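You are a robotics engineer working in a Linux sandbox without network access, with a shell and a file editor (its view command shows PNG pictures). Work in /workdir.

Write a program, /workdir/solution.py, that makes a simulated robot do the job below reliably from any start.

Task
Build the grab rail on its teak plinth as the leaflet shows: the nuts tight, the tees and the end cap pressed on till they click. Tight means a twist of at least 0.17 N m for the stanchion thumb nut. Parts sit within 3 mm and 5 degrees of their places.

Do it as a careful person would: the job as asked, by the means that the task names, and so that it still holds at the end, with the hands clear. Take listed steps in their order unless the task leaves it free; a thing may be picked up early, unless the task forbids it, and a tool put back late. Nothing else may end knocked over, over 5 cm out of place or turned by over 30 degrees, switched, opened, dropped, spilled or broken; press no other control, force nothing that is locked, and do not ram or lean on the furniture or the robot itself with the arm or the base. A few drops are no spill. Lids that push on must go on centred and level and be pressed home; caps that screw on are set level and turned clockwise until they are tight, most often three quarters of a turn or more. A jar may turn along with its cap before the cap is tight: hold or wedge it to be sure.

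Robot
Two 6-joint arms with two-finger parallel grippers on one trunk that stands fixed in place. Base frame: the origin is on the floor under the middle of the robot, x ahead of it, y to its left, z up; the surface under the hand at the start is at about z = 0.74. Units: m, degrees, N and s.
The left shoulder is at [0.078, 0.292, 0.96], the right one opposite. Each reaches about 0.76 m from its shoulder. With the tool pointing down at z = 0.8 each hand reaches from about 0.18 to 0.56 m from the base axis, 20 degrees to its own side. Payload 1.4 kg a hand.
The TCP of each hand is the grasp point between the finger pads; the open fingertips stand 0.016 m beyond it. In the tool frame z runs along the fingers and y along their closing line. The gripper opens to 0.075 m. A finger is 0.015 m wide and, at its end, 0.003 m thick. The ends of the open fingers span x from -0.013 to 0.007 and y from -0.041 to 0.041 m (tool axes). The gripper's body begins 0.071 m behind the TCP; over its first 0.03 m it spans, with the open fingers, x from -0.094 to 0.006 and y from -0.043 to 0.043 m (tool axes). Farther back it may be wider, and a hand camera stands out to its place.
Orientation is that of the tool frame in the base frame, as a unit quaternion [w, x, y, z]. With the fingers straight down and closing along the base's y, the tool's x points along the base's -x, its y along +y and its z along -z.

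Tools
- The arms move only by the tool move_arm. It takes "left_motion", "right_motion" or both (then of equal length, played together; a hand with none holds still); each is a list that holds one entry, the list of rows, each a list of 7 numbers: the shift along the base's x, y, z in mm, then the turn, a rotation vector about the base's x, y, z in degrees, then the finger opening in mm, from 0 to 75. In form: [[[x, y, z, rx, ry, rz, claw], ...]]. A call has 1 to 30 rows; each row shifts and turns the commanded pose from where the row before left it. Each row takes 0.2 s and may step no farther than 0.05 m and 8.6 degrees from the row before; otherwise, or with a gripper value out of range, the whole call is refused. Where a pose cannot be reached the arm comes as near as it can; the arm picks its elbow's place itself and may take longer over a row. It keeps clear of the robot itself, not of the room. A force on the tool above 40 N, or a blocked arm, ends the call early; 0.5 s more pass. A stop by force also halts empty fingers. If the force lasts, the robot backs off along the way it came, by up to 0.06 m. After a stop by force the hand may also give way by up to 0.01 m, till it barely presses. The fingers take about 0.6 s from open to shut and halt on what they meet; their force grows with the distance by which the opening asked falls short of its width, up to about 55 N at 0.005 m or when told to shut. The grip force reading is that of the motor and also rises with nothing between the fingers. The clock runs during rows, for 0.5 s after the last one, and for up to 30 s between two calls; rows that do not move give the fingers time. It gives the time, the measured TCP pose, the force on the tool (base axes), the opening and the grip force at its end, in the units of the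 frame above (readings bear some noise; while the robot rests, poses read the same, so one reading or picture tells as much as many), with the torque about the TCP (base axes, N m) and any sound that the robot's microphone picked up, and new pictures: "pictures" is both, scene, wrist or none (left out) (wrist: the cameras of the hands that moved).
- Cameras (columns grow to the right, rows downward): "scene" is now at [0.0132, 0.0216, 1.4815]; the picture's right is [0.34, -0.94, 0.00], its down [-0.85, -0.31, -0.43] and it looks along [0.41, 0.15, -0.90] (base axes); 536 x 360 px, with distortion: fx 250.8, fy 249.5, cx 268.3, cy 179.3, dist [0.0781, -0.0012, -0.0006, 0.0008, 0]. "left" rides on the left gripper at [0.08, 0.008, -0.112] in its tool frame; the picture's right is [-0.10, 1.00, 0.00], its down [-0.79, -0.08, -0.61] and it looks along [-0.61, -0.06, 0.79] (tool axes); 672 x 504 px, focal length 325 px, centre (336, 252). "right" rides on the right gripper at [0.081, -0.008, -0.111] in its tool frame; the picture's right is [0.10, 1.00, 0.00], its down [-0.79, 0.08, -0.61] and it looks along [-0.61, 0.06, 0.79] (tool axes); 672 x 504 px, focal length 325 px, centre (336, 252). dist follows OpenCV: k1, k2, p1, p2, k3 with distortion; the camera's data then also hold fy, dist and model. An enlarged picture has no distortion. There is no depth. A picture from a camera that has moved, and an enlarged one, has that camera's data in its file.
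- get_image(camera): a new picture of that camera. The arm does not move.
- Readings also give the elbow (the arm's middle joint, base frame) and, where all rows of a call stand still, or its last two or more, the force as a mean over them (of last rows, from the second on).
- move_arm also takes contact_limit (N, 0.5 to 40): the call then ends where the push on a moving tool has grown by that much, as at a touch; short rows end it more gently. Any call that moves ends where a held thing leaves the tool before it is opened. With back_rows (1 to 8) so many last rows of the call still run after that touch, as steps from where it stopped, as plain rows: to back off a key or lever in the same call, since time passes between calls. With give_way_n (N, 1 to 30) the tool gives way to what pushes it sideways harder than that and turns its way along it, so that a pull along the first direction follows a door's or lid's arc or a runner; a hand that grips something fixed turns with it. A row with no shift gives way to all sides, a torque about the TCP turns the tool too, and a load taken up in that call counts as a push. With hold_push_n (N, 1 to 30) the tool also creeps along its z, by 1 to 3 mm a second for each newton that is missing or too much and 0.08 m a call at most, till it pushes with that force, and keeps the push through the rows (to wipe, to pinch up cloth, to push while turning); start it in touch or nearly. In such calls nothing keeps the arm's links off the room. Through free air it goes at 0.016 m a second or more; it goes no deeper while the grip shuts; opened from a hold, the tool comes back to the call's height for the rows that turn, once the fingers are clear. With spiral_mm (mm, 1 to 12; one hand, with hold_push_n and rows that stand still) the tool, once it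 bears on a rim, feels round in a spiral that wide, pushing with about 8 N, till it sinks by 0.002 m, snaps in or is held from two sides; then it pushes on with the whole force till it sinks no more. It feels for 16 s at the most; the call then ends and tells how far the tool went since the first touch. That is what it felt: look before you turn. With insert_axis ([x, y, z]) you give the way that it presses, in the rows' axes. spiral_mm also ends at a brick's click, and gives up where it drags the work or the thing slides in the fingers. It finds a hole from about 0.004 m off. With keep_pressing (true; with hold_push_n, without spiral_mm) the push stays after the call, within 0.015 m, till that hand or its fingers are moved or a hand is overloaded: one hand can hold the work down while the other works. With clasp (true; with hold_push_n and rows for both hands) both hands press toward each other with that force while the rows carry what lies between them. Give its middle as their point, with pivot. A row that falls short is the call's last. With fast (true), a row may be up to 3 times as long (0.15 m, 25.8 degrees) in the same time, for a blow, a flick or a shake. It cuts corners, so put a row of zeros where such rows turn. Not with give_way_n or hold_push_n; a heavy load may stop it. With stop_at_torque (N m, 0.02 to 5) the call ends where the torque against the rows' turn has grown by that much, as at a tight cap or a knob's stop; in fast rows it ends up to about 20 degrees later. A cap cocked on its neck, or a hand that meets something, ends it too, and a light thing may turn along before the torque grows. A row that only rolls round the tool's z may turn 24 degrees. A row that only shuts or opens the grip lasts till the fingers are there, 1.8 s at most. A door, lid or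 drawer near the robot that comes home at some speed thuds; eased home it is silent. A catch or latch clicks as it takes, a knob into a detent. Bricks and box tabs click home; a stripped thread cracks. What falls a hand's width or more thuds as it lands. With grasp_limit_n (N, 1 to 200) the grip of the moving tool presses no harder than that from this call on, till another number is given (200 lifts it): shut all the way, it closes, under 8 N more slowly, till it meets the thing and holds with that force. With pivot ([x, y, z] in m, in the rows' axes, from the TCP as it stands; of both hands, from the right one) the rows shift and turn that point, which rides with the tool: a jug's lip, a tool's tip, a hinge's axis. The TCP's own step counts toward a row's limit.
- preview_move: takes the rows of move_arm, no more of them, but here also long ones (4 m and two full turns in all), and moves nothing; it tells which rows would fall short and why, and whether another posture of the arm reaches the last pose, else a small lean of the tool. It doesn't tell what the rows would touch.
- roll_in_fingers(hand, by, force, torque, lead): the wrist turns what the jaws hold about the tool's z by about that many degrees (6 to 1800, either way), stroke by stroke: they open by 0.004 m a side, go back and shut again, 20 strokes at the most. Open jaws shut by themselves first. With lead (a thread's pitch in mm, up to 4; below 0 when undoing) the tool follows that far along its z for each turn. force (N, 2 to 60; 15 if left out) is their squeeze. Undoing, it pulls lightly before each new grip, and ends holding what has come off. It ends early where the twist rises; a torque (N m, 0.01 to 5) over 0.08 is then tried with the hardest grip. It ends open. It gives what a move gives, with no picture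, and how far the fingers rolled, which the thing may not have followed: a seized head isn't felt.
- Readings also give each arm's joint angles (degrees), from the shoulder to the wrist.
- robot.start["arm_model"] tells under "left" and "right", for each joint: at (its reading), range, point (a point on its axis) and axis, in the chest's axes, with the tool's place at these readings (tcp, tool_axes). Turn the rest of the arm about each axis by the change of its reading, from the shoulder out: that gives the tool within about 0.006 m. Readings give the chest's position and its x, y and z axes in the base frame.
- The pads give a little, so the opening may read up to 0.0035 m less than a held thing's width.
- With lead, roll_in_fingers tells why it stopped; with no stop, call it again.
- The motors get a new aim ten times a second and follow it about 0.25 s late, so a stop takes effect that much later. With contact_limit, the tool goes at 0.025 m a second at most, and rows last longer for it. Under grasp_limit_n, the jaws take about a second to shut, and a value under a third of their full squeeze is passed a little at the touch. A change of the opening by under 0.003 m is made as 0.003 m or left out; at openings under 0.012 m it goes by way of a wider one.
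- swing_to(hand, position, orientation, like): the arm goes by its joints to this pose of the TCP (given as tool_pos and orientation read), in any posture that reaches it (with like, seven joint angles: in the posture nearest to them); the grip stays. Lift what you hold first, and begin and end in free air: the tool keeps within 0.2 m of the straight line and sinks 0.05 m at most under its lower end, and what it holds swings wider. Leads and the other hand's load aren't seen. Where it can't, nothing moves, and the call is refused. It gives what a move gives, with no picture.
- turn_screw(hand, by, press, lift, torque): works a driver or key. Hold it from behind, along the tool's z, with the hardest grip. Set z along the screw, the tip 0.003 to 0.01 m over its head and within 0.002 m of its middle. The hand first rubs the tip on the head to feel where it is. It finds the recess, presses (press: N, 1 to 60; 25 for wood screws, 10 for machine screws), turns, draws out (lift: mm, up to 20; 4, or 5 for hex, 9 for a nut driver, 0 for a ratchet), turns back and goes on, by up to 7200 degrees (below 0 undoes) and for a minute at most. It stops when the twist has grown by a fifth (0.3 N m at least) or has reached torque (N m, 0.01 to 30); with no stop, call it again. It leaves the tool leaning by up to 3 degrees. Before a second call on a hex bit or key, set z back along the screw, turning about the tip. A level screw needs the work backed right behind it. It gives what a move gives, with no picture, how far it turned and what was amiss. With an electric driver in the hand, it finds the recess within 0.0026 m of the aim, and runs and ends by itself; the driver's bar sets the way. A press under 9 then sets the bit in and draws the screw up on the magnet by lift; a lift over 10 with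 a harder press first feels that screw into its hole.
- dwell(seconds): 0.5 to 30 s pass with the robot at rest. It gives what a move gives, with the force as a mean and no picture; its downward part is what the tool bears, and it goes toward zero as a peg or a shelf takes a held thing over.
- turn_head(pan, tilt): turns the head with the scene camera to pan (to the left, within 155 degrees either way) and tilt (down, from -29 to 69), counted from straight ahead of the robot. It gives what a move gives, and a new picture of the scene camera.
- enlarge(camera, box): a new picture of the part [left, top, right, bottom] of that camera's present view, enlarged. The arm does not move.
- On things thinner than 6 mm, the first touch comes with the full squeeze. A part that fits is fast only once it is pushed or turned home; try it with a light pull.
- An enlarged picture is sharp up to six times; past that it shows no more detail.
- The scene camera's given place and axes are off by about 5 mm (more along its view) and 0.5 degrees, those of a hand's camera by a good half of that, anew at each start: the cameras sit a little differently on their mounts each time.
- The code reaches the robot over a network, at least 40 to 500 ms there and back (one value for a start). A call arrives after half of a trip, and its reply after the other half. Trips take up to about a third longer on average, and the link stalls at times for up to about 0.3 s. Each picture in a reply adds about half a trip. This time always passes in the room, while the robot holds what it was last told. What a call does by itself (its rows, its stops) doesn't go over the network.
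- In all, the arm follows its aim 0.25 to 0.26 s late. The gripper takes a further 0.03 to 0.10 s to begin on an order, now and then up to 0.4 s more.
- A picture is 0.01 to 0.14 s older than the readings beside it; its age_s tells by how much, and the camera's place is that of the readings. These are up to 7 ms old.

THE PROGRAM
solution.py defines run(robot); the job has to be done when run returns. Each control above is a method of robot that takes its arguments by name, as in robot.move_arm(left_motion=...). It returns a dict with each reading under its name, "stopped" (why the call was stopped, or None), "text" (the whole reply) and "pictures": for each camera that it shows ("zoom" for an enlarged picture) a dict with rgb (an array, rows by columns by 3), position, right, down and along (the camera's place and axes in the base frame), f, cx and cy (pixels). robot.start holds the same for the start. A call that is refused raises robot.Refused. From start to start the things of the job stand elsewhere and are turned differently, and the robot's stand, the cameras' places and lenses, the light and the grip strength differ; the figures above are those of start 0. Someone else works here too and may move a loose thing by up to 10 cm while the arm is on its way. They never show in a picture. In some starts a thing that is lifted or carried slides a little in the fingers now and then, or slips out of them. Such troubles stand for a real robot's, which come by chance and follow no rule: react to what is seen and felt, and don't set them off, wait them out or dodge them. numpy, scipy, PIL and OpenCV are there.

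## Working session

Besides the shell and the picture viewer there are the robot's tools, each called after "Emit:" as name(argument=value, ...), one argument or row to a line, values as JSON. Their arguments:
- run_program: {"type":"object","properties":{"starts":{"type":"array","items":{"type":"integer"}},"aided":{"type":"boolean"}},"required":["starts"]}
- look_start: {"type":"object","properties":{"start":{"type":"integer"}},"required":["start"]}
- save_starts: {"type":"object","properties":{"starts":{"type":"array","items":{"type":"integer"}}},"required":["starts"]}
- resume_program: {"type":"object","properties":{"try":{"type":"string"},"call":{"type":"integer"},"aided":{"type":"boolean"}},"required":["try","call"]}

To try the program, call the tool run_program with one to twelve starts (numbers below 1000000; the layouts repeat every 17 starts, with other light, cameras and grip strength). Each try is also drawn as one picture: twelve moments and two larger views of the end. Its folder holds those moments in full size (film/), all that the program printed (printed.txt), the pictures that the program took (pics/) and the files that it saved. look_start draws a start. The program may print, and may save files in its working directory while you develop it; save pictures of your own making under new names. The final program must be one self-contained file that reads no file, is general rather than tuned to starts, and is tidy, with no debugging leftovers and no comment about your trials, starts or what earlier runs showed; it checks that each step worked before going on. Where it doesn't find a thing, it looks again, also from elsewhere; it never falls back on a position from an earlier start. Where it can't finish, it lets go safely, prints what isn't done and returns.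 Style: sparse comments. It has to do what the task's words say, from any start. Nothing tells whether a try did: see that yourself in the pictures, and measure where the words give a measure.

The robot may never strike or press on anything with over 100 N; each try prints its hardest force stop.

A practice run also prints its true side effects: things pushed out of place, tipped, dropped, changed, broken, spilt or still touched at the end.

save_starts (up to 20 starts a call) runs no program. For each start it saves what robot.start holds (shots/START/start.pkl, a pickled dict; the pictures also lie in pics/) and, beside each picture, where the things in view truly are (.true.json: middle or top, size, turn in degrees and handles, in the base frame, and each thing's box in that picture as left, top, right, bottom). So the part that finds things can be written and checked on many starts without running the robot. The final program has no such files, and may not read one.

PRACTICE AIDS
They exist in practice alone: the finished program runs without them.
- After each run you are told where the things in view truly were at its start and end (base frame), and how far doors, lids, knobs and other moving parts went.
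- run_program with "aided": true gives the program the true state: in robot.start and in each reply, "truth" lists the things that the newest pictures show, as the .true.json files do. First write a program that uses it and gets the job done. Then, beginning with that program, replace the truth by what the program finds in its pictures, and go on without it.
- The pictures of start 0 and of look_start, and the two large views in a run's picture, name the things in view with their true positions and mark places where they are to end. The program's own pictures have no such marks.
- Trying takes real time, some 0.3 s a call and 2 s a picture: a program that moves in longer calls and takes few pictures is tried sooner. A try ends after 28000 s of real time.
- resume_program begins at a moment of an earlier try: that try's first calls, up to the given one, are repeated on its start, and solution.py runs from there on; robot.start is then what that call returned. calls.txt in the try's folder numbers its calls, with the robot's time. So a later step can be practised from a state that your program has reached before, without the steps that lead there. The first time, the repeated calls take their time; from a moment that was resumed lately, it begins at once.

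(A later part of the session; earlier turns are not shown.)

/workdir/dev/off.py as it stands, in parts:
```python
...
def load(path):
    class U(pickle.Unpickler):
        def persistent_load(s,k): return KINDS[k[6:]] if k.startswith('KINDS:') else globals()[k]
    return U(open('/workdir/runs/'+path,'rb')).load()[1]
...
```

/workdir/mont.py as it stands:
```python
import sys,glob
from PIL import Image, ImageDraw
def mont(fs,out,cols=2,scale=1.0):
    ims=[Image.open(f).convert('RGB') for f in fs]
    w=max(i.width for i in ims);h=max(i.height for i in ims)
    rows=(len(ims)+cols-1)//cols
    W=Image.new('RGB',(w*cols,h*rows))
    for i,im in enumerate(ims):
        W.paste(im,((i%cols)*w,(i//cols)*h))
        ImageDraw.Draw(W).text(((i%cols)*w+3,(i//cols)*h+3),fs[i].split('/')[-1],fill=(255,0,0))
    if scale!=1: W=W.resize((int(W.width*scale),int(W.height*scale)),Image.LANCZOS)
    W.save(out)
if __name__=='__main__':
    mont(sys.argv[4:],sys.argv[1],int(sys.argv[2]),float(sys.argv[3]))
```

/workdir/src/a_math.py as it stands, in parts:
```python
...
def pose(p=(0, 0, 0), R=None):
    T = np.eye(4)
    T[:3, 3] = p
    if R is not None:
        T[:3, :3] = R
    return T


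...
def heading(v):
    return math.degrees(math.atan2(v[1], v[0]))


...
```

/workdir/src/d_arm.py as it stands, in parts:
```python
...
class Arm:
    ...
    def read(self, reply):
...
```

```bash
cd /workdir; cat src/a_math.py src/b_shapes.py src/c_vision.py
```

```text
import functools
import itertools
import math

import cv2
import numpy as np
from scipy.spatial import ConvexHull
from scipy.spatial.transform import Rotation

MM = 1e-3
DEG = math.pi / 180
UNITS = np.repeat([MM, DEG], 3)
TABLE = 0.74
EX, EY, EZ = np.eye(3)


class Failed(Exception):
    """A step did not work."""


class Missing(Failed):
    """A thing is not where it was thought to be."""


class Stopped(Failed):
    """The robot ended a move early."""


# ---------------------------------------------------------------- poses

def rot(v):
    return cv2.Rodrigues(np.asarray(v, float))[0]


def rotvec(R):
    return Rotation.from_matrix(R).as_rotvec()


def pose(p=(0, 0, 0), R=None):
    T = np.eye(4)
    T[:3, 3] = p
    if R is not None:
        T[:3, :3] = R
    return T


def turn(axis, degrees):
    return pose(R=rot(np.asarray(axis) * degrees * DEG))


def shift(x=0.0, y=0.0, z=0.0):
    return pose((x, y, z))


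def twist(x):
    return pose(x[:3], rot(x[3:6]))


def inv(T):
    return pose(-T[:3, :3].T @ T[:3, 3], T[:3, :3].T)


def apply(T, P):
    return np.asarray(P) @ T[:3, :3].T + T[:3, 3]


def gap(A, B):
    """Shift and rotation vector, in base axes, that take pose A to pose B."""
    return np.r_[B[:3, 3] - A[:3, 3], rotvec(B[:3, :3] @ A[:3, :3].T)]


def moved(T, d):
    return pose(T[:3, 3] + d[:3], rot(d[3:]) @ T[:3, :3])


def heading(v):
    return math.degrees(math.atan2(v[1], v[0]))


def wrap(degrees, period=360):
    return (degrees + period / 2) % period - period / 2


def norm(v):
    return float(np.linalg.norm(v))


# ---------------------------------------------------------------- shapes (sizes in mm)

class Solid:
    """A convex body; look names the look of its outline, or is None if it only hides things."""

    def __init__(self, points, look=None):
        hull = ConvexHull(points)
        self.points, self.look = hull.points[hull.vertices], look
        self.planes = np.unique(hull.equations.round(5), axis=0)
        self.faces = hull.points[hull.simplices]

    def hides(self, eye, P, margin):
        a = self.planes[:, :3] @ eye + self.planes[:, 3] - margin
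        b = (P - eye) @ self.planes[:, :3].T
        t = -a / np.where(np.abs(b) < 1e-12, 1e-12, b)
        return np.maximum(np.where(b < 0, t, 0).max(1), 0) < np.minimum(np.where(b >= 0, t, 1).min(1), 1)

    def distance(self, P):
        return (P @ self.planes[:, :3].T + self.planes[:, 3]).max(-1)

    def skin(self, spacing):
        points = [self.points]
        for face in self.faces:
            n = math.ceil(np.linalg.norm(face - np.roll(face, 1, 0), axis=1).max() / (0.6 * spacing))
            points.append(np.array([(i, j, n - i - j) for i in range(n + 1) for j in range(n + 1 - i)]) @ face / n)
        points = np.vstack(points)
        return points[np.unique(np.round(points / spacing), axis=0, return_index=True)[1]]


class Shape:
    """Convex solids, and rims: circles that show as edges from the side their normal points to."""

    def __init__(self, solids, rims=(), spacing=6 * MM):
        self.solids, self.rims, self.spacing = list(solids), list(rims), spacing
        self.points = np.vstack([solid.points for solid in self.solids])
        self.low, self.high = self.points.min(0), self.points.max(0)
        self.middle, self.radius = (self.low + self.high) / 2, norm(self.high - self.low) / 2

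    def skin(self):
        return np.vstack([solid.skin(self.spacing) for solid in self.solids])

    def plain(self):
        """The same shape, taking any edge for its outline: glare can wash a colour out."""
        return Shape([Solid(solid.points, solid.look and 'any') for solid in self.solids], self.rims)


def circle(radius, z, x=0.0, y=0.0, n=32):
    a = np.arange(n) * 2 * math.pi / n
    return np.c_[x + radius * np.cos(a), y + radius * np.sin(a), np.full(n, z)] * MM


def lathe(profile, x=0.0, y=0.0, n=32):
    return np.vstack([circle(radius, z, x, y, n) for radius, z in profile])


def along_y(points):
    return points[:, [1, 2, 0]]


def box(x, y, z):
    return np.array(list(itertools.product(x, y, z))) * MM


def rounded_box(x, y, z, radius):
    ball = np.array([v for v in itertools.product((-2, -1, 0, 1, 2), repeat=3) if max(map(abs, v)) == 2], float)
    ball *= radius * MM / np.linalg.norm(ball, axis=1)[:, None]
    inner = box(*[(a + radius, b - radius) for a, b in (x, y, z)])
    return (inner[:, None] + ball).reshape(-1, 3)


def finger(side):
    """Slices of a finger: tool z, back edge, thickness."""
    slices = [(16.5, -5, 3), (0, -22, 7), (-22, -43, 13), (-38, -62, 19), (-52, -95, 24), (-68, -95, 24)]
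    return Shape([Solid(np.vstack([box((back, 7), (0, side * thick), (z,)) for z, back, thick in pair]))
                  for pair in (slices[:3], slices[2:4], slices[3:])], spacing=5 * MM)


SIDES = (1, -1)
FINGERS = [finger(side) for side in SIDES]
FINGERTIPS = box((-5, 7), (0,), (16.5,))
PALM = Shape([Solid(box((-95, 7), (-43, 43), (-90, -60))), Solid(box((-90, -68), (-16, 16), (-107, -88))),
              Solid(lathe([(30, -150), (30, -88)], -43, 0, 12))], spacing=12 * MM)
LENS = Shape([Solid(box((-12, 12), (-12, 12), (-16, 10))), Solid(box((-4, 4), (-4, 4), (-8, 0)) + np.repeat(
    [[0, 0, 0], [0.009, 0.075, 0.055]], 4, axis=0))], spacing=8 * MM)
BALL = Shape([Solid(rounded_box((-55, 55), (-55, 55), (-55, 55), 55))])

PLINTH_TOP, STUD_TOP, PAD_TOP, PLATE_TOP, POST_TOP, RAIL_HEIGHT = 23, 46, 31, 34.5, 97, 112.2
PLINTH = Shape([Solid(rounded_box((-72, 72), (-140, 140), (5, PLINTH_TOP), 3.4), 'warm')]
               + [Solid(lathe([(3.1, PLINTH_TOP), (3.1, 44.6), (1.8, STUD_TOP)], 50 * a, 100 * b, 12), 'stud')
                  for a in SIDES for b in SIDES])
PAD = Shape([Solid(box((-66, 66), (-21, 21), (0, 8)), 'dark')], [(circle(3.75, 8, 50 * a), EZ, 'any') for a in SIDES])
STANCHION = Shape([Solid(box((-64, 64), (-19, 19), (0, 3.5)), 'any'), Solid(lathe([(11, 8.5), (11, 64), (9, 66)]), 'any'),
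                   Solid(lathe([(16, 3.5), (12, 8.5)]))],
                  [(circle(3.75, 3.5, 50 * a), EZ, 'any') for a in SIDES] + [(circle(9, 66), EZ, 'any'), (circle(16, 3.5), EZ, 'any')])
NUT = Shape([Solid(lathe([(11.4, 4), (12.1, 4.7), (12.1, 13.3), (11.4, 14)]), 'gold'), Solid(lathe([(7, 0), (7, 4)]))],
            [(circle(3.2, 14), EZ, 'any')])
TEE = Shape([Solid(along_y(lathe([(15, -20), (15, 20)])), 'any'), Solid(lathe([(14.8, -35), (14.8, -14)]), 'any')],
            [(along_y(circle(12, 18.5 * a)), a * EY, 'any') for a in SIDES] + [(along_y(circle(15, 20 * a)), a * EY, 'any') for a in SIDES]
            + [(circle(11.5, -33.5), -EZ, 'any'), (circle(14.8, -35), -EZ, 'any')])
CAP = Shape([Solid(lathe([(14.5, 0), (14.5, 15.4), (12.1, 21.3), (5, 25.5)]), 'dark')])
GRIP = Shape([Solid(along_y(lathe([(16, -76), (16, 76)])), 'any')], [(along_y(circle(12.5, 74.5 * a)), a * EY, 'any') for a in SIDES])
TUBE = Shape([Solid(along_y(lathe([(9, -262), (11, -260), (11, 0)])), 'any'),
              Solid(along_y(lathe([(14.5, 0), (14.5, 14), (12, 20), (5, 23)])), 'any')])
REST = Shape([Solid(box((-52, 52), (-100, 100), (0, 6)), 'any')]
             + [Solid(box((x - half, x + half), (55 * a - 6, 55 * a + 6), (6, top)))
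                for a in SIDES for x, half, top in ((-29, 20, 26), (29, 25, 31))])
LEAFLET = Shape([Solid(np.vstack([box((-96, 96), (-210, 210), (0,)), box((0,), (-210, 210), (265,))]), 'any')])

ROBOT_PLATE = Shape([Solid(box((-70, 155.5), (-408, 408), (870, 893)), 'any')])
ROBOT_MAST = Shape([Solid(box((-100, 20), (-45, 45), (893, 1550)))])
# The stair's handrail and its post, from the table's near left corner.
STAIR = Shape([Solid(box((-25, 35), (25, 85), (-740, 340))),
               Solid(np.vstack([box((x,), (25, 85), (285 + 0.77 * x, 375 + 0.77 * x)) for x in (-25, 800)]))])


# ---------------------------------------------------------------- pictures

class View:
    """A picture without distortion, and its camera's pose."""

    def __init__(self, picture):
        self.rgb = np.asarray(picture['rgb'], np.float32)
        self.f, self.centre = picture['f'], np.array([picture['cx'], picture['cy']], float)
        axes = np.array([picture['right'], picture['down'], picture['along']], float).T
        self.pose = pose(picture['position'], Rotation.from_matrix(axes).as_matrix())
        self.size = np.array(self.rgb.shape[1::-1])

    def project(self, P):
        return P[..., :2] / np.maximum(P[..., 2:], 1e-3) * self.f + self.centre

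    def inside(self, uv, margin):
        return np.all((uv >= margin) & (uv <= self.size - 1 - margin), axis=-1)

    def sample(self, uv):
        uv = uv.astype(np.float32)
        return cv2.remap(self.rgb, uv[..., 0], uv[..., 1], cv2.INTER_LINEAR, borderMode=cv2.BORDER_REPLICATE)


def overhead(views, low, high, height):
    """What cameras in one place see of a level plane, as one picture from above with a pixel per mm."""
    x, y = np.meshgrid(np.arange(low[0], high[0], MM), np.arange(high[1], low[1], -MM))
    P = np.stack([x, y, np.full(x.shape, height)], -1)
    rgb, best = np.zeros(P.shape, np.float32), np.full(x.shape, -np.inf)
    for view in views:
        uv = view.project(apply(inv(view.pose), P))
        inset = np.minimum(uv, view.size - 1 - uv).min(-1)
        rgb[inset > best] = view.sample(uv)[inset > best]
        best = np.maximum(best, inset)
    eye = views[0].pose[:3, 3]
    top = View(dict(rgb=rgb, position=eye, right=EX, down=-EY, along=-EZ, f=(eye[2] - height) / MM,
                    cx=(eye[0] - low[0]) / MM, cy=(high[1] - eye[1]) / MM))
    top.places, top.valid = P, best > 0
    return top


def may_hide(front, front_radius, back, back_radius):
    along = np.clip(front @ back / (back @ back), 0, 1)
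    return norm(front - along * back) < front_radius + along * back_radius + 5 * MM


def outline(shape, T, view, blockers, spacing):
    """Visible edge points of a shape posed at T in the camera: places, image normals, looks."""
    eye = inv(T)[:3, 3]
    chains = []
    for solid in shape.solids:
        P = apply(T, solid.points)
        if solid.look and P[:, 2].min() > 5 * MM:
            hull = cv2.convexHull(view.project(P).astype(np.float32), returnPoints=False)[:, 0]
            chains.append((solid.points[hull], solid.look, solid))
    for points, normal, look in shape.rims:
        if normal @ (eye - points[0]) > 0.25 * norm(eye - points[0]) and apply(T, points)[:, 2].min() > 5 * MM:
            chains.append((points, look, None))
    sight = apply(T, shape.middle)
    blockers = [(other, B, margin) for other, B, margin in blockers if may_hide(apply(B, other.middle), other.radius, sight, shape.radius)]
    places, normals, looks = [np.zeros((0, 3))], [np.zeros((0, 2))], []
    for points, look, owner in chains:
        points = np.vstack([points, points[:1]])
        P = apply(T, points)
        uv = view.project(P)
        step = np.diff(uv, axis=0)
        length = np.hypot(*step.T) + 1e-9
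        run = np.r_[0, np.cumsum(length)]
        at = np.arange(spacing / 2, run[-1], min(spacing, run[-1] / 24))
        i = np.searchsorted(run, at) - 1
        s = (at - run[i]) / length[i]
        s = s / P[i + 1, 2] / (s / P[i + 1, 2] + (1 - s) / P[i, 2])
        place = points[i] + s[:, None] * (points[i + 1] - points[i])
        side = np.sign(np.sum(uv[:-1, 0] * uv[1:, 1] - uv[1:, 0] * uv[:-1, 1]))
        normal = side * np.c_[step[i, 1], -step[i, 0]] / length[i, None]
        seen = view.inside(view.project(apply(T, place)), 3)
        place, normal = place[seen], normal[seen]
        seen = np.ones(len(place), bool)
        for other in shape.solids:
            if other is not owner:
                seen &= ~other.hides(eye, place, 0.3 * MM if owner else -0.3 * MM)
        for other, B, margin in blockers:
            to_other = inv(B) @ T
            for solid in other.solids:
                seen &= ~solid.hides(apply(to_other, eye), apply(to_other, place), margin)
        places.append(place[seen])
        normals.append(normal[seen])
        looks += [look] * int(seen.sum())
    return np.vstack(places), np.vstack(normals), np.array(looks)


def edge_strength(colours, step, look):
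    """How much a step in colour, from inside outward, looks like an edge with this look."""
    red, green, blue = np.moveaxis(step / (colours + 12), -1, 0)
    if look == 'warm':
        return 1.6 * (green - red)
    if look == 'gold':
        return blue - 0.6 * red - 0.4 * green
    if look == 'stud':
        return red - blue
    if look == 'dark':
        return step[..., 1] / 90
    return np.sqrt(np.mean(step ** 2, -1) / (0.5 * colours.mean(-1) + 80) ** 2 + 4 * (red - green) ** 2)


def search(top, shape, poses, reach, blockers=()):
    """Slides a shape's outline over an overhead picture; gives (score, shifted pose) for each pose."""
    reach = round(reach / MM)
    colours = cv2.GaussianBlur(top.rgb, (0, 0), 0.8)
    dy, dx = np.gradient(colours, axis=(0, 1))
    to_camera = inv(top.pose)
    blockers = [(other, to_camera @ B, margin) for other, B, margin in blockers]

    @functools.cache
    def response(look, direction):
        c, s = math.cos(direction * math.pi / 8), math.sin(direction * math.pi / 8)
        strength = edge_strength(colours, c * dx + s * dy, look) - 0.8 * np.abs(edge_strength(colours, c * dy - s * dx, look))
        strength = np.tanh(np.maximum(strength, 0) / 0.05).astype(np.float32) * top.valid
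        return np.pad(cv2.blur(cv2.dilate(strength, np.ones((2, 2))), (2, 2), anchor=(0, 0)), reach)

    found = []
    for T in poses:
        P, normals, looks = outline(shape, to_camera @ T, top, blockers, 3 + shape.radius / (25 * MM))
        uv = np.round(top.project(apply(to_camera @ T, P))).astype(int)
        directions = np.round(np.arctan2(normals[:, 1], normals[:, 0]) * 8 / math.pi).astype(int)
        score = np.zeros((2 * reach + 1,) * 2, np.float32)
        for (u, v), look, direction in zip(uv, looks, directions):
            score += response(look, direction % (8 if look == 'any' else 16))[v:v + 2 * reach + 1, u:u + 2 * reach + 1]
        v, u = np.unravel_index(score.argmax(), score.shape)
        found.append((score[v, u] / (len(uv) + 5), shift((u - reach) * MM, (reach - v) * MM) @ T))
    return sorted(found, key=lambda item: -item[0])


def slide(view, shape, poses, reach, blockers):
    middle = apply(poses[0], shape.middle)
    half = 1.3 * shape.radius + reach + 8 * MM
    return search(overhead([view], middle - half, middle + half, middle[2]), shape, poses, reach, blockers)


def find_edges(view, uv, normals, looks, reach):
    """Distance along each normal to the best edge within reach, and its weight."""
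    pitch = max(1.0, reach / 14)
    along = np.arange(-math.ceil(reach / pitch) - 3, math.ceil(reach / pitch) + 4) * pitch
    lines = uv[:, None] + along[None, :, None] * normals[:, None]
    across = normals[:, None, ::-1] * (1, -1) * pitch
    colours = sum(view.sample(lines + k * across) for k in (-2, -1, 0, 1, 2)) / 5
    colours = cv2.GaussianBlur(colours, (5, 1), 0.8)
    strength = np.zeros(colours.shape[:2])
    for look in set(looks):
        strength[looks == look] = edge_strength(colours[looks == look], np.gradient(colours[looks == look], axis=1), look)
    middle = strength[:, 1:-1]
    peak = (middle >= strength[:, :-2]) & (middle > strength[:, 2:]) & (np.abs(along[1:-1]) <= reach + 0.5)
    score = np.where(peak, np.sqrt(np.maximum(middle, 0)), 0) * np.exp(-0.5 * (along[1:-1] / reach) ** 2)
    best, rows = score.argmax(1) + 1, np.arange(len(uv))
    a, b, c = (strength[rows, best + k] for k in (-1, 0, 1))
    offset = along[best] + pitch * np.clip(0.5 * (a - c) / np.minimum(a - 2 * b + c, -1e-9), -0.5, 0.5)
    return offset, np.clip(b / 0.04 - 0.25, 0, 1) * (score.max(1) > 0)


class Fit:
    """Shifts and turns a frame, within given spreads, until its shapes' outlines lie on a picture's edges.

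    parts: (shape, pose in the frame). blockers: (shape, pose, margin) of what may hide them."""

    def __init__(self, view, frame, parts, spread, reaches, blockers=()):
        self.view, self.first, self.parts, self.spread = view, inv(view.pose) @ frame, parts, np.asarray(spread, float)
        self.blockers = [(shape, inv(view.pose) @ T, margin) for shape, T, margin in blockers]
        self.x = np.zeros(6)
        for reach in reaches:
            self.match(reach * MM)
            self.solve()
        self.seen = self.first @ twist(self.x)
        self.pose = view.pose @ self.seen

    def match(self, reach):
        frame, found = self.first @ twist(self.x), []
        for k, (shape, T) in enumerate(self.parts):
            others = [(other, frame @ B, -0.5 * MM) for i, (other, B) in enumerate(self.parts) if i != k]
            P, normals, looks = outline(shape, frame @ T, self.view, self.blockers + others, 3 + shape.radius / (35 * MM))
            found.append((apply(T, P), normals, looks))
        self.points, self.normals, looks = (np.concatenate(item) for item in zip(*found))
        self.target, self.weight, self.scale = np.zeros(0), np.zeros(0), 1.0
        if len(looks):
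            seen = apply(frame, self.points)
            pixels = max(2.2, reach * self.view.f / np.median(seen[:, 2]))
            uv = self.view.project(seen)
            offset, self.weight = find_edges(self.view, uv, self.normals, looks, pixels)
            self.target, self.scale = np.sum(uv * self.normals, 1) + offset, max(0.6, pixels / 4)

    def errors(self, x):
        return np.sum(self.view.project(apply(self.first @ twist(x), self.points)) * self.normals, 1) - self.target

    def solve(self):
        error = self.errors(self.x)
        J = np.array([(self.errors(self.x + d) - error) / 1e-3 for d in np.diag(self.spread * 1e-3)]).T
        step = np.zeros(6)
        for loose in (3, 2, 1.4, 1, 1, 1):
            # Neighbouring edge points err together, so each counts as a part of one measurement.
            w = 0.25 * self.weight / (1 + ((error + J @ step) / (self.scale * loose)) ** 2) ** 2 / self.scale ** 2
            H = J.T @ (J * w[:, None]) + np.eye(6)
            step = -np.linalg.solve(H, J.T @ (w * error) + self.x / self.spread)
        self.x = self.x + step * self.spread
        self.covariance = np.linalg.inv(H) * np.outer(self.spread, self.spread)
        self.count = float(np.sum(self.weight * (np.abs(error + J @ step) < 2 * self.scale)))
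        self.share = self.count / (len(error) + 5)
```

```bash
cd /workdir; python3 mont.py pics/m.png 2 1 runs/037_start1/fits/0640.jpg runs/037_start1/fits/0645.jpg runs/037_start1/fits/0647.jpg runs/037_start1/fits/0649.jpg
```

```text
(no output)
```

View /workdir/pics/m.png

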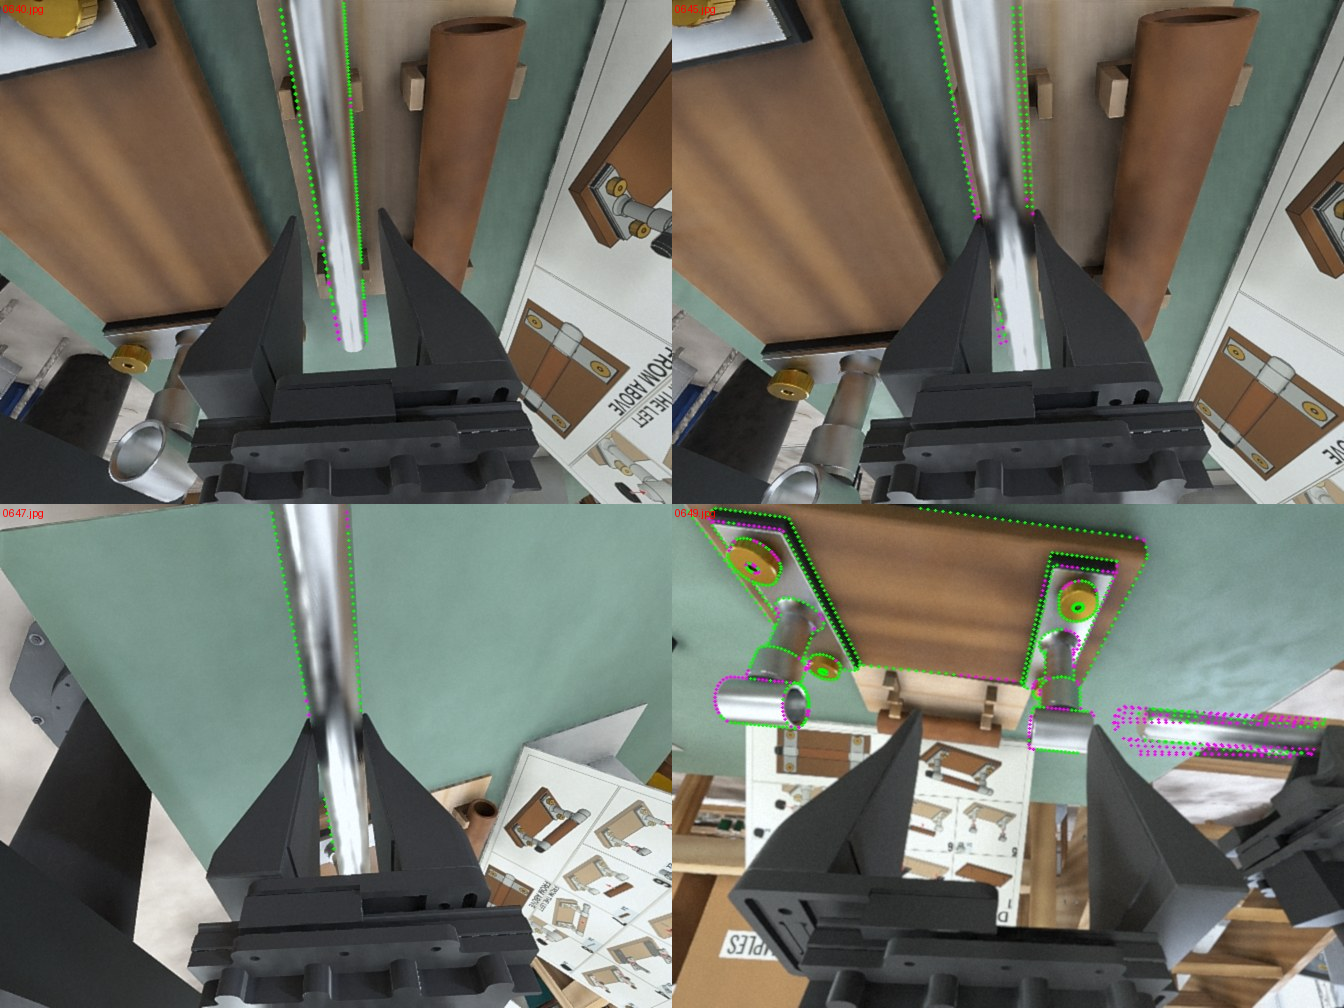

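View /workdir/runs/037_start1/film.png

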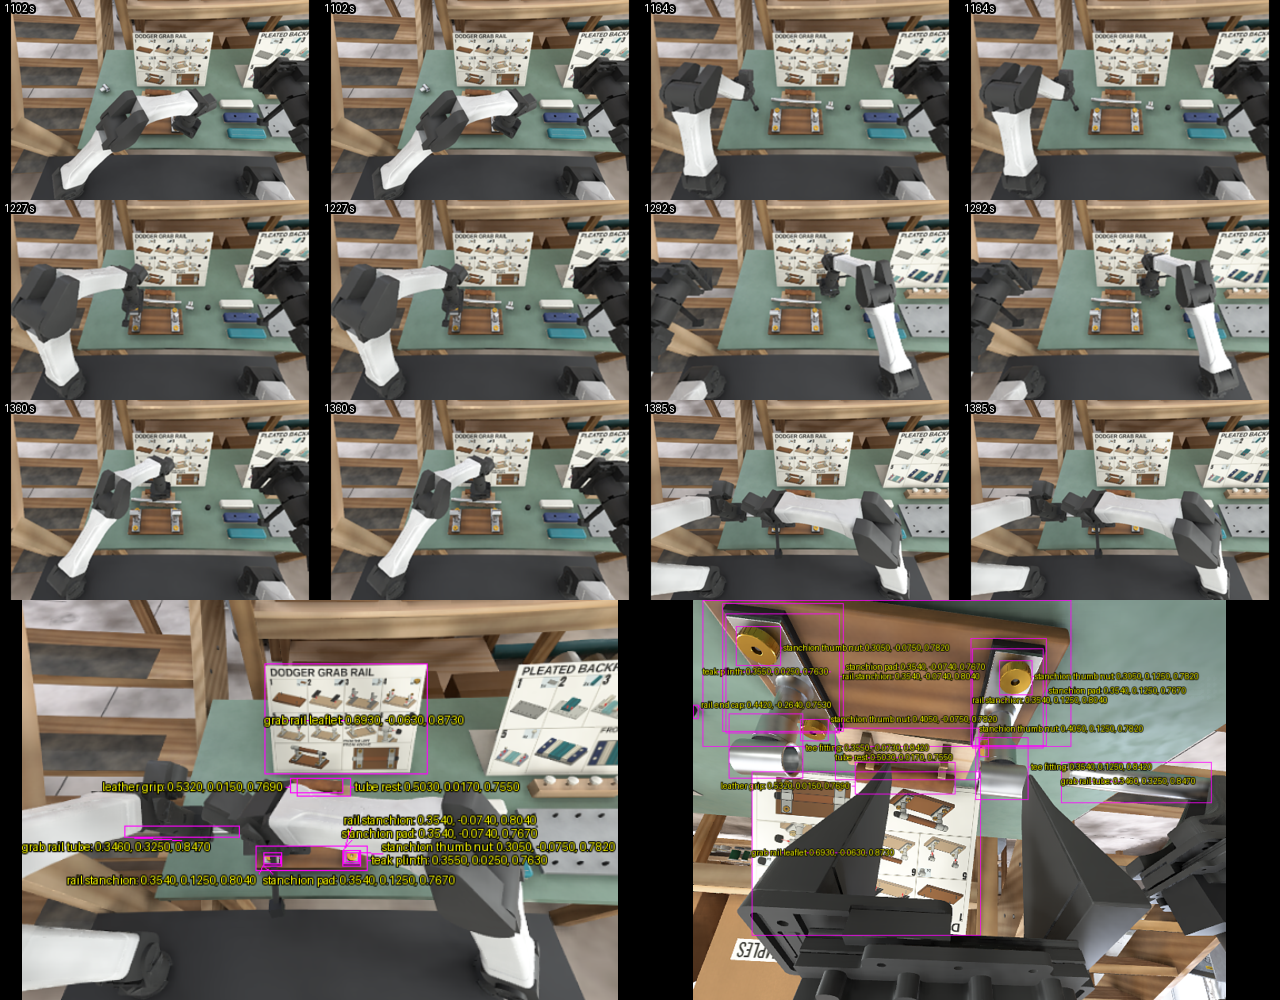

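```bash
cd /workdir; cat dev/off.py; cat src/f_survey.py; cat runs/037_start1/calls.txt | tail -22 | cut -c1-200; ls runs/037_start1/pics | tail
```

```text
# offline world from a saved start
exec(open('/workdir/dev/v.py').read())
sys.path.insert(0,'/workdir/dev'); from lay import things as lay_things
_h=open('/workdir/dev/harness.py').read(); exec(_h[_h.index('NAMES='):_h.index('class Spy')])
def note(*a): pass
def lag_log(*a): pass
class Dummy:
    def __init__(s,st): s.start=st
def offline(s):
    st=pickle.load(open(f'/workdir/shots/{s}/start.pkl','rb')); h=Hands(Dummy(st))
    T={}
    for k in (s,s+17):
        for t in lay_things(k): T[t['name'],tuple(np.round(t['centre'],2))]=t
    h.world.things=[Thing(NAMES[t['name']],truth_pose(t)) for t in T.values() if t['name'] in NAMES]
    for t in T.values():
        if t['name'].startswith(('teal','blue')):
            c=np.array(t['centre'])[:2]-(.085*t['name'].startswith('blue'),0); h.world.corner=c-(.07,-.813)
            h.world.clutter=[Shape([Solid(box((c[0]/MM-35,c[0]/MM+205),(c[1]/MM-88,c[1]/MM+88),(740,778)))])]
    if not h.world.all('rest'): h.world.things.append(Thing('rest',h.world.all('grip')[0].pose@shift(-.029,0,-.029)))
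    if not h.world.all('leaflet'): h.world.things.append(Thing('leaflet',h.world.all('rest')[0].pose@shift(.2,.04,0)))
    for a in h.arms: a.q=PARK.copy(); a.aim=PARK.copy(); a.width=75
    return h
def mount(h,names):
    for name,z in (('pad',23),('stanchion',31),('tee',RAIL_HEIGHT)):
        if name in names:
            h.world.things=[t for t in h.world.things if t.name!=name]
            for side in SIDES:
                t=Thing(name,FLAT); t.seat=shift(0,side*.1,z*MM); h.world.things.append(t)
    h.world.settle()
def load(path):
    class U(pickle.Unpickler):
        def persistent_load(s,k): return KINDS[k[6:]] if k.startswith('KINDS:') else globals()[k]
    return U(open('/workdir/runs/'+path,'rb')).load()[1]
def built(s,names=('pad','stanchion','tee')):
    h=offline(s); h.__class__=Job; w=h.world
    if w.plinth.pose[0,3]<.29:
        dx=min(.298,w.all('rest')[0].pose[0,3]-.052-.072+.03)-w.plinth.pose[0,3]; w.plinth.pose=pose((w.plinth.pose[0,3]+dx,w.plinth.pose[1,3],TABLE))
        for n in('rest','tube','grip'): w.all(n)[0].pose[0,3]+=.02
    w.all('leaflet')[0].pose=pose((w.corner[0]+.47,w.plinth.pose[1,3]+.0,TABLE))
    w.things=[t for t in w.things if t.name!='nut']
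    mount(h,names); return h


# ---------------------------------------------------------------- seeing with the head

AREA = np.array([[0.14, -0.53], [0.92, 0.55]])
# For each sort: how many there are, its colour, the width of its stoutest part (mm) and the least area that shows (mm2).
LOOKS = {'pad': (2, 'dark', 33, 1500), 'stanchion': (2, 'grey', 23, 1800), 'tube': (1, 'grey', 13, 2600), 'grip': (1, 'warm', 23, 2000),
         'nut': (4, 'gold', 11, 150), 'tee': (2, 'grey', 13, 600), 'cap': (1, 'dark', 17, 400)}


def disc(size):
    return cv2.getStructuringElement(cv2.MORPH_ELLIPSE, (size, size))


def blobs(mask, close, open_, least):
    """The patches of a mask as lists of pixels, largest first."""
    mask = cv2.morphologyEx(mask.astype(np.uint8), cv2.MORPH_CLOSE, disc(close))
    _, labels, stats, _ = cv2.connectedComponentsWithStats(cv2.morphologyEx(mask, cv2.MORPH_OPEN, disc(open_)))
    return [np.nonzero(labels == k) for k in 1 + np.argsort(-stats[1:, 4]) if stats[k, 4] >= least]


def scene_tiles(robot, pan):
    """Enlarged pictures of the table, matched in exposure."""
    whole = View(robot.turn_head(pan=pan, tilt=58)['pictures']['scene'])
    views = []
    for x, y in itertools.product(zip((0.13, 0.44), (0.45, 0.93)), zip((-0.54, -0.19, 0.18), (-0.17, 0.20, 0.56))):
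        uv = np.clip(whole.project(apply(inv(whole.pose), list(itertools.product(x, y, [TABLE])))), 0, whole.size)
        views.append(View(robot.enlarge(camera='scene', box=[*map(int, uv.min(0)), *map(math.ceil, uv.max(0))])['pictures']['zoom']))
    return whole, views


class Survey:
    """Finds the table, the things on it and what else is in the way, in pictures of the scene camera."""

    def __init__(self, whole, views, world):
        for view in views:
            uv = np.stack(np.meshgrid(np.arange(0, view.size[0], 8), np.arange(0, view.size[1], 8)), -1)
            view.rgb *= np.median((whole.sample((uv - view.centre) / view.f * whole.f + whole.centre) + 3) / (view.sample(uv) + 3), (0, 1))
        self.true_up(views)
        self.top = top = overhead(views, *AREA, TABLE + 10 * MM)
        self.eye, self.things = top.pose[:3, 3], []
        self.hidden = [(ROBOT_PLATE, FLAT, 3 * MM)] + [(shape, T, 5 * MM) for arm in world.arms for shape, T, _ in world.arm_shapes(arm, arm.q, arm.claw)]
        self.hidden += [(arm.load.shape, arm.load.pose, 5 * MM) for arm in world.arms if arm.load]
        self.open = top.valid.copy()
        for shape, T, _ in self.hidden:
            self.open &= ~self.cover(shape, T, 4 if shape is ROBOT_PLATE else 8)
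        self.sort_colours()
        self.corner = self.find_corner()
        x, y = np.moveaxis(top.places[..., :2] - self.corner, -1, 0)
        self.open &= (x > -12 * MM) & (y < 12 * MM) & (x < 0.69)
        self.find_plinth(world.mounted())
        self.find_leaflet()
        self.find_parts('tube')
        self.find_parts('grip')
        self.find_rest()
        for name in ('pad', 'stanchion', 'nut', 'tee', 'cap'):
            self.find_parts(name)
        self.clutter = [self.prism(blob) for blob in blobs(self.open & ~self.colour['table'] & (x > 12 * MM) & (y < -12 * MM), 9, 13, 500)]

    @staticmethod
    def true_up(views):
        """Turns the camera so that the dark plate of the robot itself shows where it is."""
        front, half, height = ROBOT_PLATE.high
        top = overhead(views, (front - 0.025, -half - 0.025), (front + 0.02, half + 0.025), height)
        grey = np.log(cv2.GaussianBlur(top.rgb, (0, 0), 1).mean(-1) + 20)
        ahead = np.median([np.diff(np.median(band, 0))[5:].argmax() + 5.5 - 25 for band in np.array_split(grey[130:-130], 9)])
        sides = [np.diff(np.median(strip[:45, 3:12], 1)).argmin() + 0.5 - 25 for strip in (grey, grey[::-1])]
        eye, edge = top.pose[:3, 3], np.array([front, 0, height])
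        seen = edge + np.array([ahead, (sides[1] - sides[0]) / 2 if abs(sum(sides)) < 12 else 0, 0]) * MM - eye
        for view in views:
            view.pose[:3, :3] = rot(np.cross(seen, edge - eye) / norm(seen) ** 2) @ view.pose[:3, :3]

    def cover(self, shape, T, grow=3):
        """The pixels that a shape covers, grown by so many."""
        mask = np.zeros(self.top.valid.shape, np.uint8)
        for solid in shape.solids:
            uv = self.top.project(apply(inv(self.top.pose) @ T, solid.points))
            hull = cv2.convexHull(np.clip(uv, -5000, 5000).round().astype(np.int32))
            cv2.fillConvexPoly(mask, hull, 1)
            cv2.polylines(mask, [hull], True, 1, 2 * grow + 1)
        return mask > 0

    def sort_colours(self):
        """Colours are judged against that of the green table top."""
        red, green, blue = np.moveaxis(np.log(cv2.GaussianBlur(self.top.rgb, (0, 0), 1.2) + 8), -1, 0)
        tint = np.stack([red - green, blue - green, green])
        pallor = (tint[0] + np.maximum(tint[1], np.median(tint[1]) - 0.15))
        low, high = np.percentile(pallor[self.open], (6, 22))
        u, v, w = tint - np.median(tint[:, self.open & (pallor > low) & (pallor < high)], 1)[:, None, None]
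        grey = (u + v > 0.11) & (u > 0.03) & (u < 0.27) & (v > -0.02) & (v < 0.24)
        gold = (v < -0.2 - 0.6 * u) & (u > 0.05)
        gold |= (cv2.dilate(cv2.erode(np.uint8(gold), disc(3)), disc(41)) > 0) & (u > 0.05) & (u < 0.25) & (v < 0.12) & (w > 0.1)
        self.colour = dict(table=np.hypot(u, v) < 0.075, grey=grey, dark=grey & (w < -0.5), white=grey & (w > -0.1), gold=gold,
                           warm=(u > 0.35) & ~gold, wood=(u > 0.23) & ~gold)

    def find_corner(self):
        """The table's near left corner; where the robot hides the near edge, the far one tells."""
        table = cv2.erode(np.uint8(self.colour['table'] & self.open), disc(5))
        if table.sum() < 50000:
            raise Missing('the table is not to be seen')
        near, far = self.on_level((0, np.flatnonzero(table.sum(0) > 120)[[0, -1]]), TABLE)[:, 0] + (3 * MM, 2 * MM)
        left = self.on_level((np.flatnonzero(table.sum(1) > 120)[:1], 0), TABLE)[0, 1] + 2 * MM
        return np.array([near if near > 0.205 or far > 0.9 else far - 0.715, left])

    def on_level(self, pixels, height):
        rays = self.top.places[pixels] - self.eye
        return self.eye + rays * (height - self.eye[2]) / rays[:, 2:]

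    def match(self, name, poses, reach, parts=()):
        """The best of these poses of a thing, slid and fitted to the picture, with the share of its outline that shows."""
        shape = NUT.plain if name == 'nut' else KINDS[name].shape
        blockers = self.hidden + [(thing.shape, thing.pose, -0.5 * MM) for thing in self.things]
        fits = []
        for _, T in slide(self.top, shape, poses, reach, blockers)[:3]:
            frame = level_frame(T, shape)
            fit = Fit(self.top, frame, [(other, inv(frame) @ T @ seat) for other, seat in [(shape, FLAT), *parts]],
                      spread(4, 0.01, 0.01, 6), (5, 3, 2, 1.5), blockers)
            fits.append((fit.share, fit.pose @ inv(frame) @ T))
        return max(fits, key=lambda item: item[0])

    def keep(self, name, T):
        self.things.append(Thing(name, T))
        self.open &= ~self.cover(KINDS[name].shape, T, 7 if name == 'leaflet' else 3)

    def find_plinth(self, mounted):
        patches = blobs(self.colour['warm'] & self.open, 7, 45, 4000)
        for patch in sorted(patches, key=lambda patch: patch[1].mean())[:2]:
            middle = self.on_level(patch, TABLE + PLINTH_TOP * MM).mean(0)
            share, T = self.match('plinth', [pose((*middle[:2], TABLE)) @ turn(EZ, a) for a in range(-40, 41, 2)], 55 * MM,
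                                  [(thing.shape, thing.seat) for thing in mounted])
            if share > 0.5:
                self.keep('plinth', T)
                for thing in mounted:
                    self.keep(thing.name, T @ thing.seat)
                    self.things[-1].seat = thing.seat
                # Things may also lie on the plinth.
                free = self.cover(Shape([Solid(box((-68, 68), (-136, 136), (22, 23)))]), T, 0) & (~self.colour['wood'] | self.colour['gold'])
                for shape, seat in [(Shape(PLINTH.solids[1:]), FLAT), (ROBOT_PLATE, inv(T))] + [(thing.shape, thing.seat) for thing in mounted]:
                    free &= ~self.cover(shape, T @ seat, 4)
                self.open |= free
                return
        raise Missing('the plinth is not to be seen')

    def find_leaflet(self):
        for patch in blobs(self.colour['white'] & self.open, 25, 31, 20000)[:1]:
            P = self.on_level(patch, TABLE)
            corner = P[np.argmin(P[:, 0] - 0.6 * P[:, 1])]
            share, T = self.match('leaflet', [pose(corner) @ turn(EZ, a) @ shift(0.096, -0.21) for a in np.arange(-21, 22, 1.5)], 30 * MM)
            if share > 0.4:
                self.keep('leaflet', T)

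    def find_rest(self):
        wood = self.colour['wood'] & self.open
        for thing in self.things:
            if thing.name in ('tube', 'grip') and thing.pose[2, 3] > TABLE + 20 * MM and thing.seat is None:
                wood |= self.cover(thing.shape, thing.pose)
        for patch in blobs(wood, 21, 45, 5000)[:1]:
            share, T = self.match('rest', [pose(self.on_level(patch, TABLE).mean(0)) @ turn(EZ, a) for a in range(-40, 41, 2)], 35 * MM)
            if share > 0.35:
                self.keep('rest', T)

    def support(self, name, patch):
        """The height of what a thing lies on: the plinth, the wooden rest or the table."""
        x, y, _ = np.abs(apply(inv(self.things[0].pose), self.on_level(patch, TABLE + 30 * MM).mean(0)))
        if x < 72 * MM and y < 140 * MM:
            return TABLE + PLINTH_TOP * MM
        beside = np.zeros(self.open.shape, np.uint8)
        beside[patch] = 1
        beside = (cv2.dilate(beside, disc(25)) > beside) & self.open
        if name in ('tube', 'grip') and self.colour['wood'][beside].mean() > 0.2:
            return TABLE + (11.5 if name == 'tube' else 13) * MM
        return TABLE

    def find_parts(self, name):
        kind, (count, colour, width, least) = KINDS[name], LOOKS[name]
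        for _ in range(2):
            found = []
            if sum(thing.name == name for thing in self.things) < count:
                for patch in blobs(self.colour[colour] & self.open, 9 if colour == 'grey' else 5, width, least)[:10]:
                    found += self.try_patch(kind, patch)
            if found: note('   part', name, sorted(round(f[0], 2) for f in found)[::-1])
            found = [T for score, T in sorted(found, key=lambda item: -item[0]) if score > 0.25]
            for T in found:
                same = [thing for thing in self.things if thing.name == name]
                if len(same) < count and all(norm(thing.middle - apply(T, kind.shape.middle)) > 22 * MM for thing in same):
                    self.keep(name, T)
            if not found:
                break

    def try_patch(self, kind, patch):
        """Scores and poses of a thing that may account for a patch, one for each way it can lie."""
        shape, P = kind.shape, self.on_level(patch, TABLE + 15 * MM)
        extent = np.linalg.norm(P - P.mean(0), axis=1).max()
        if not 0.4 * shape.radius < extent < 2.5 * shape.radius + 40 * MM or P[:, 1].mean() < self.corner[1] - 0.9:
            return []
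        floor, step, found = self.support(kind.name, patch), min(12, 4 * MM / shape.radius / DEG), []
        mask, lengthwise = self.colour[LOOKS[kind.name][1]] & self.open, np.linalg.svd(P - P.mean(0), full_matrices=False)[2][0]
        for rest, period in kind.rests:
            middle = apply(rest, shape.middle)
            place = self.on_level(patch, floor + middle[2]).mean(0) - middle[2] * EZ
            poses = [pose(place) @ turn(EZ, a) @ shift(*-middle[:2]) @ rest for a in np.arange(0, period + 1e-6, step)]
            poses = [T for T in poses if kind.name != 'tube' or abs(T[:3, 1] @ lengthwise) > 0.98]
            share, T = self.match(kind.name, poses, min(60 * MM, 8 * MM + max(0.35 * shape.radius, extent - 0.6 * shape.radius)))
            inside = self.cover(shape, T, 0) & ~self.cover(ROBOT_PLATE, FLAT)
            filled = (mask[inside].sum() + (~self.colour['table'] & self.open)[inside].sum()) / (2 * inside.sum() + 1)
            found.append((share * filled * (1 - mask[self.cover(shape, T, 7) & ~self.cover(shape, T, 2)].mean()) ** 2, T))
        return found

    def prism(self, patch):
        """An unknown thing as an obstacle; one that is large and white is taken for a tall card."""
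        P = self.on_level(patch, TABLE + 15 * MM)[:, :2]
        hull = cv2.convexHull(P.astype(np.float32))[:, 0]
        tall = self.colour['white'][patch].sum() > 5000 and P[:, 0].max() > self.corner[0] + 0.45
        return Shape([Solid([(*point, TABLE + z) for point in cv2.approxPolyDP(hull, 2 * MM, True)[:, 0] for z in (0, 0.27 if tall else 0.04)])])
628 1344.2 s move_arm
629 1344.5 s get_image
630 1348.8 s move_arm
631 1353.6 s move_arm
632 1354.0 s get_image
633 1355.8 s move_arm
634 1356.3 s get_image
635 1360.0 s move_arm
636 1360.4 s get_image
637 1363.2 s move_arm
638 1363.6 s get_image
639 1366.5 s move_arm
640 1366.8 s get_image
641 1369.7 s move_arm
642 1372.2 s move_arm
643 1373.5 s move_arm
644 1374.8 s move_arm
645 1375.1 s get_image
646 1379.7 s move_arm
647 1380.1 s get_image
648 1384.5 s move_arm
649 1384.8 s get_image
700_left.json
700_left.png
702_left.json
702_left.png
707_left.json
707_left.png
709_left.json
709_left.png
711_right.json
711_right.png
```

```bash
cd /workdir; cat > /tmp/a1.py <<'E'
exec(open('/workdir/dev/off.py').read())
np.set_printoptions(precision=1,suppress=True,linewidth=200)
h=load('036_start1/ck_tees.pkl')
for t in h.world.things: print(t.name,t.middle*1e3,heading(t.pose[:3,0]))
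for a in h.arms: print(a.name,a.calibration[:6]/DEG,a.calibration[15:18]/MM)
C=h.sight.calibrator.covariance
print(np.sqrt(np.diag(C))[:6]/DEG)
E
python3 /tmp/a1.py; cat dev/v.py; cat runs/037_start1/pics/711_right.json; ls runs/037_start1/pics | grep -v json | tail -12
```

```text
plinth [344.4  27.5 766.1] 0.15213146605300026
pad [344.1 127.5 767.8] -179.847868533947
pad [344.7 -72.5 767.4] -179.847868533947
stanchion [344.4 -72.5 804.4] 0.15213146605300026
stanchion [343.8 127.5 804.8] 0.15213146605300026
nut [394.  127.6 783.2] 0.15213146605300026
nut [294.  127.4 782.4] 0.15213146605300026
nut [394.5 -72.4 782.7] 0.15213146605300026
leaflet [698.8 -58.7 872.5] -0.2586621680736868
tube [478.   30.9 762.5] -3.5598549743985903
grip [535.3  19.8 769. ] 175.9562338437796
rest [509.3  20.9 755.5] -3.9459431805845555
nut [294.5 -72.6 782. ] 0.15213146605300026
tee [344.1 -72.6 844.9] 0.15213146605300026
tee [343.5 127.4 845.3] 0.15213146605300026
cap [ 443.4 -259.1  752.7] -0.13067988850767642
left [-0.4 -0.8  0.9  1.1 -0.1  1.1] [-1.1 -0.8  1.5]
right [ 1.1 -1.2  0.6  1.4  3.7  2.2] [-0.2 -2.   7.2]
[0.3 0.4 0.3 0.2 0.1 0.3]
import sys,pickle,json,glob,time
for _f in sorted(glob.glob('/workdir/src/*.py')): exec(compile(open(_f).read(),_f,'exec'))
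from PIL import Image
np.set_printoptions(precision=2,suppress=True,linewidth=220)
def draw(fit,s=1,im=None):
    v=fit.view
    if im is None: im=cv2.resize(v.rgb.astype(np.uint8),None,fx=s,fy=s,interpolation=cv2.INTER_CUBIC)
    uv=v.project(apply(fit.seen,fit.points)); e=fit.errors(fit.x)
    for p,nn,ee,ww in zip(uv,fit.normals,e,fit.weight):
        a=(p+.5)*s-.5; ok=ww>.3 and abs(ee)<2*fit.scale
        cv2.circle(im,tuple((a*16).astype(int)),16,(0,255,0) if ok else (255,0,255),-1,cv2.LINE_AA,4)
    return im
def sheet(ims,cols,out='/workdir/pics/m.png',scale=1):
    h=max(i.shape[0] for i in ims);w=max(i.shape[1] for i in ims);rows=(len(ims)+cols-1)//cols
    W=np.zeros((h*rows,w*cols,3),np.uint8)
    for i,im in enumerate(ims): W[i//cols*h:i//cols*h+im.shape[0],i%cols*w:i%cols*w+im.shape[1]]=im
    if scale!=1: W=cv2.resize(W,None,fx=scale,fy=scale,interpolation=cv2.INTER_AREA)
    Image.fromarray(W).save(out)
def plot(series,w=300,h=220,lines=True,title=''):
    im=np.full((h,w,3),255,np.uint8); S=[(np.arange(len(s)),np.asarray(s)) if not isinstance(s,tuple) else s for s in series]
    X=np.concatenate([s[0] for s in S]);Y=np.concatenate([s[1] for s in S]);x0,x1,y0,y1=X.min(),X.max()+1e-9,Y.min(),Y.max()+1e-9
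    f=lambda x,y:(int(35+(x-x0)/(x1-x0)*(w-42)),int(h-15-(y-y0)/(y1-y0)*(h-25)))
    for y in np.linspace(y0,y1,5): cv2.line(im,f(x0,y),f(x1,y),(225,)*3);cv2.putText(im,'%.2f'%y,(0,f(x0,y)[1]+3),0,.33,(0,0,0))
    for x in np.linspace(x0,x1,4): cv2.putText(im,'%.2f'%x,(min(f(x,y0)[0]-10,w-32),h-3),0,.33,(0,0,0))
    for (xs,ys),c in zip(S,[(0,0,0),(0,0,255),(255,0,0),(0,160,0),(200,0,200),(200,140,0)]):
        P=[f(x,y) for x,y in zip(xs,ys)]
        for p in P: cv2.circle(im,p,2,c,-1)
        if lines: cv2.polylines(im,[np.array(P)],False,c)
    cv2.putText(im,title,(40,12),0,.4,(0,0,0)); return im
{"position": [0.1471, 0.0767, 0.9695], "right": [-0.1293, 0.9916, -0.0043], "down": [0.419, 0.0585, 0.9061], "along": [0.8988, 0.1154, -0.423], "f": 325.2, "cx": 336.0, "cy": 252.0, "age_s": 0.075}690_right.png
693_left.png
695_left.png
697_left.png
700_left.png
702_left.png
707_left.png
709_left.png
711_right.png
```

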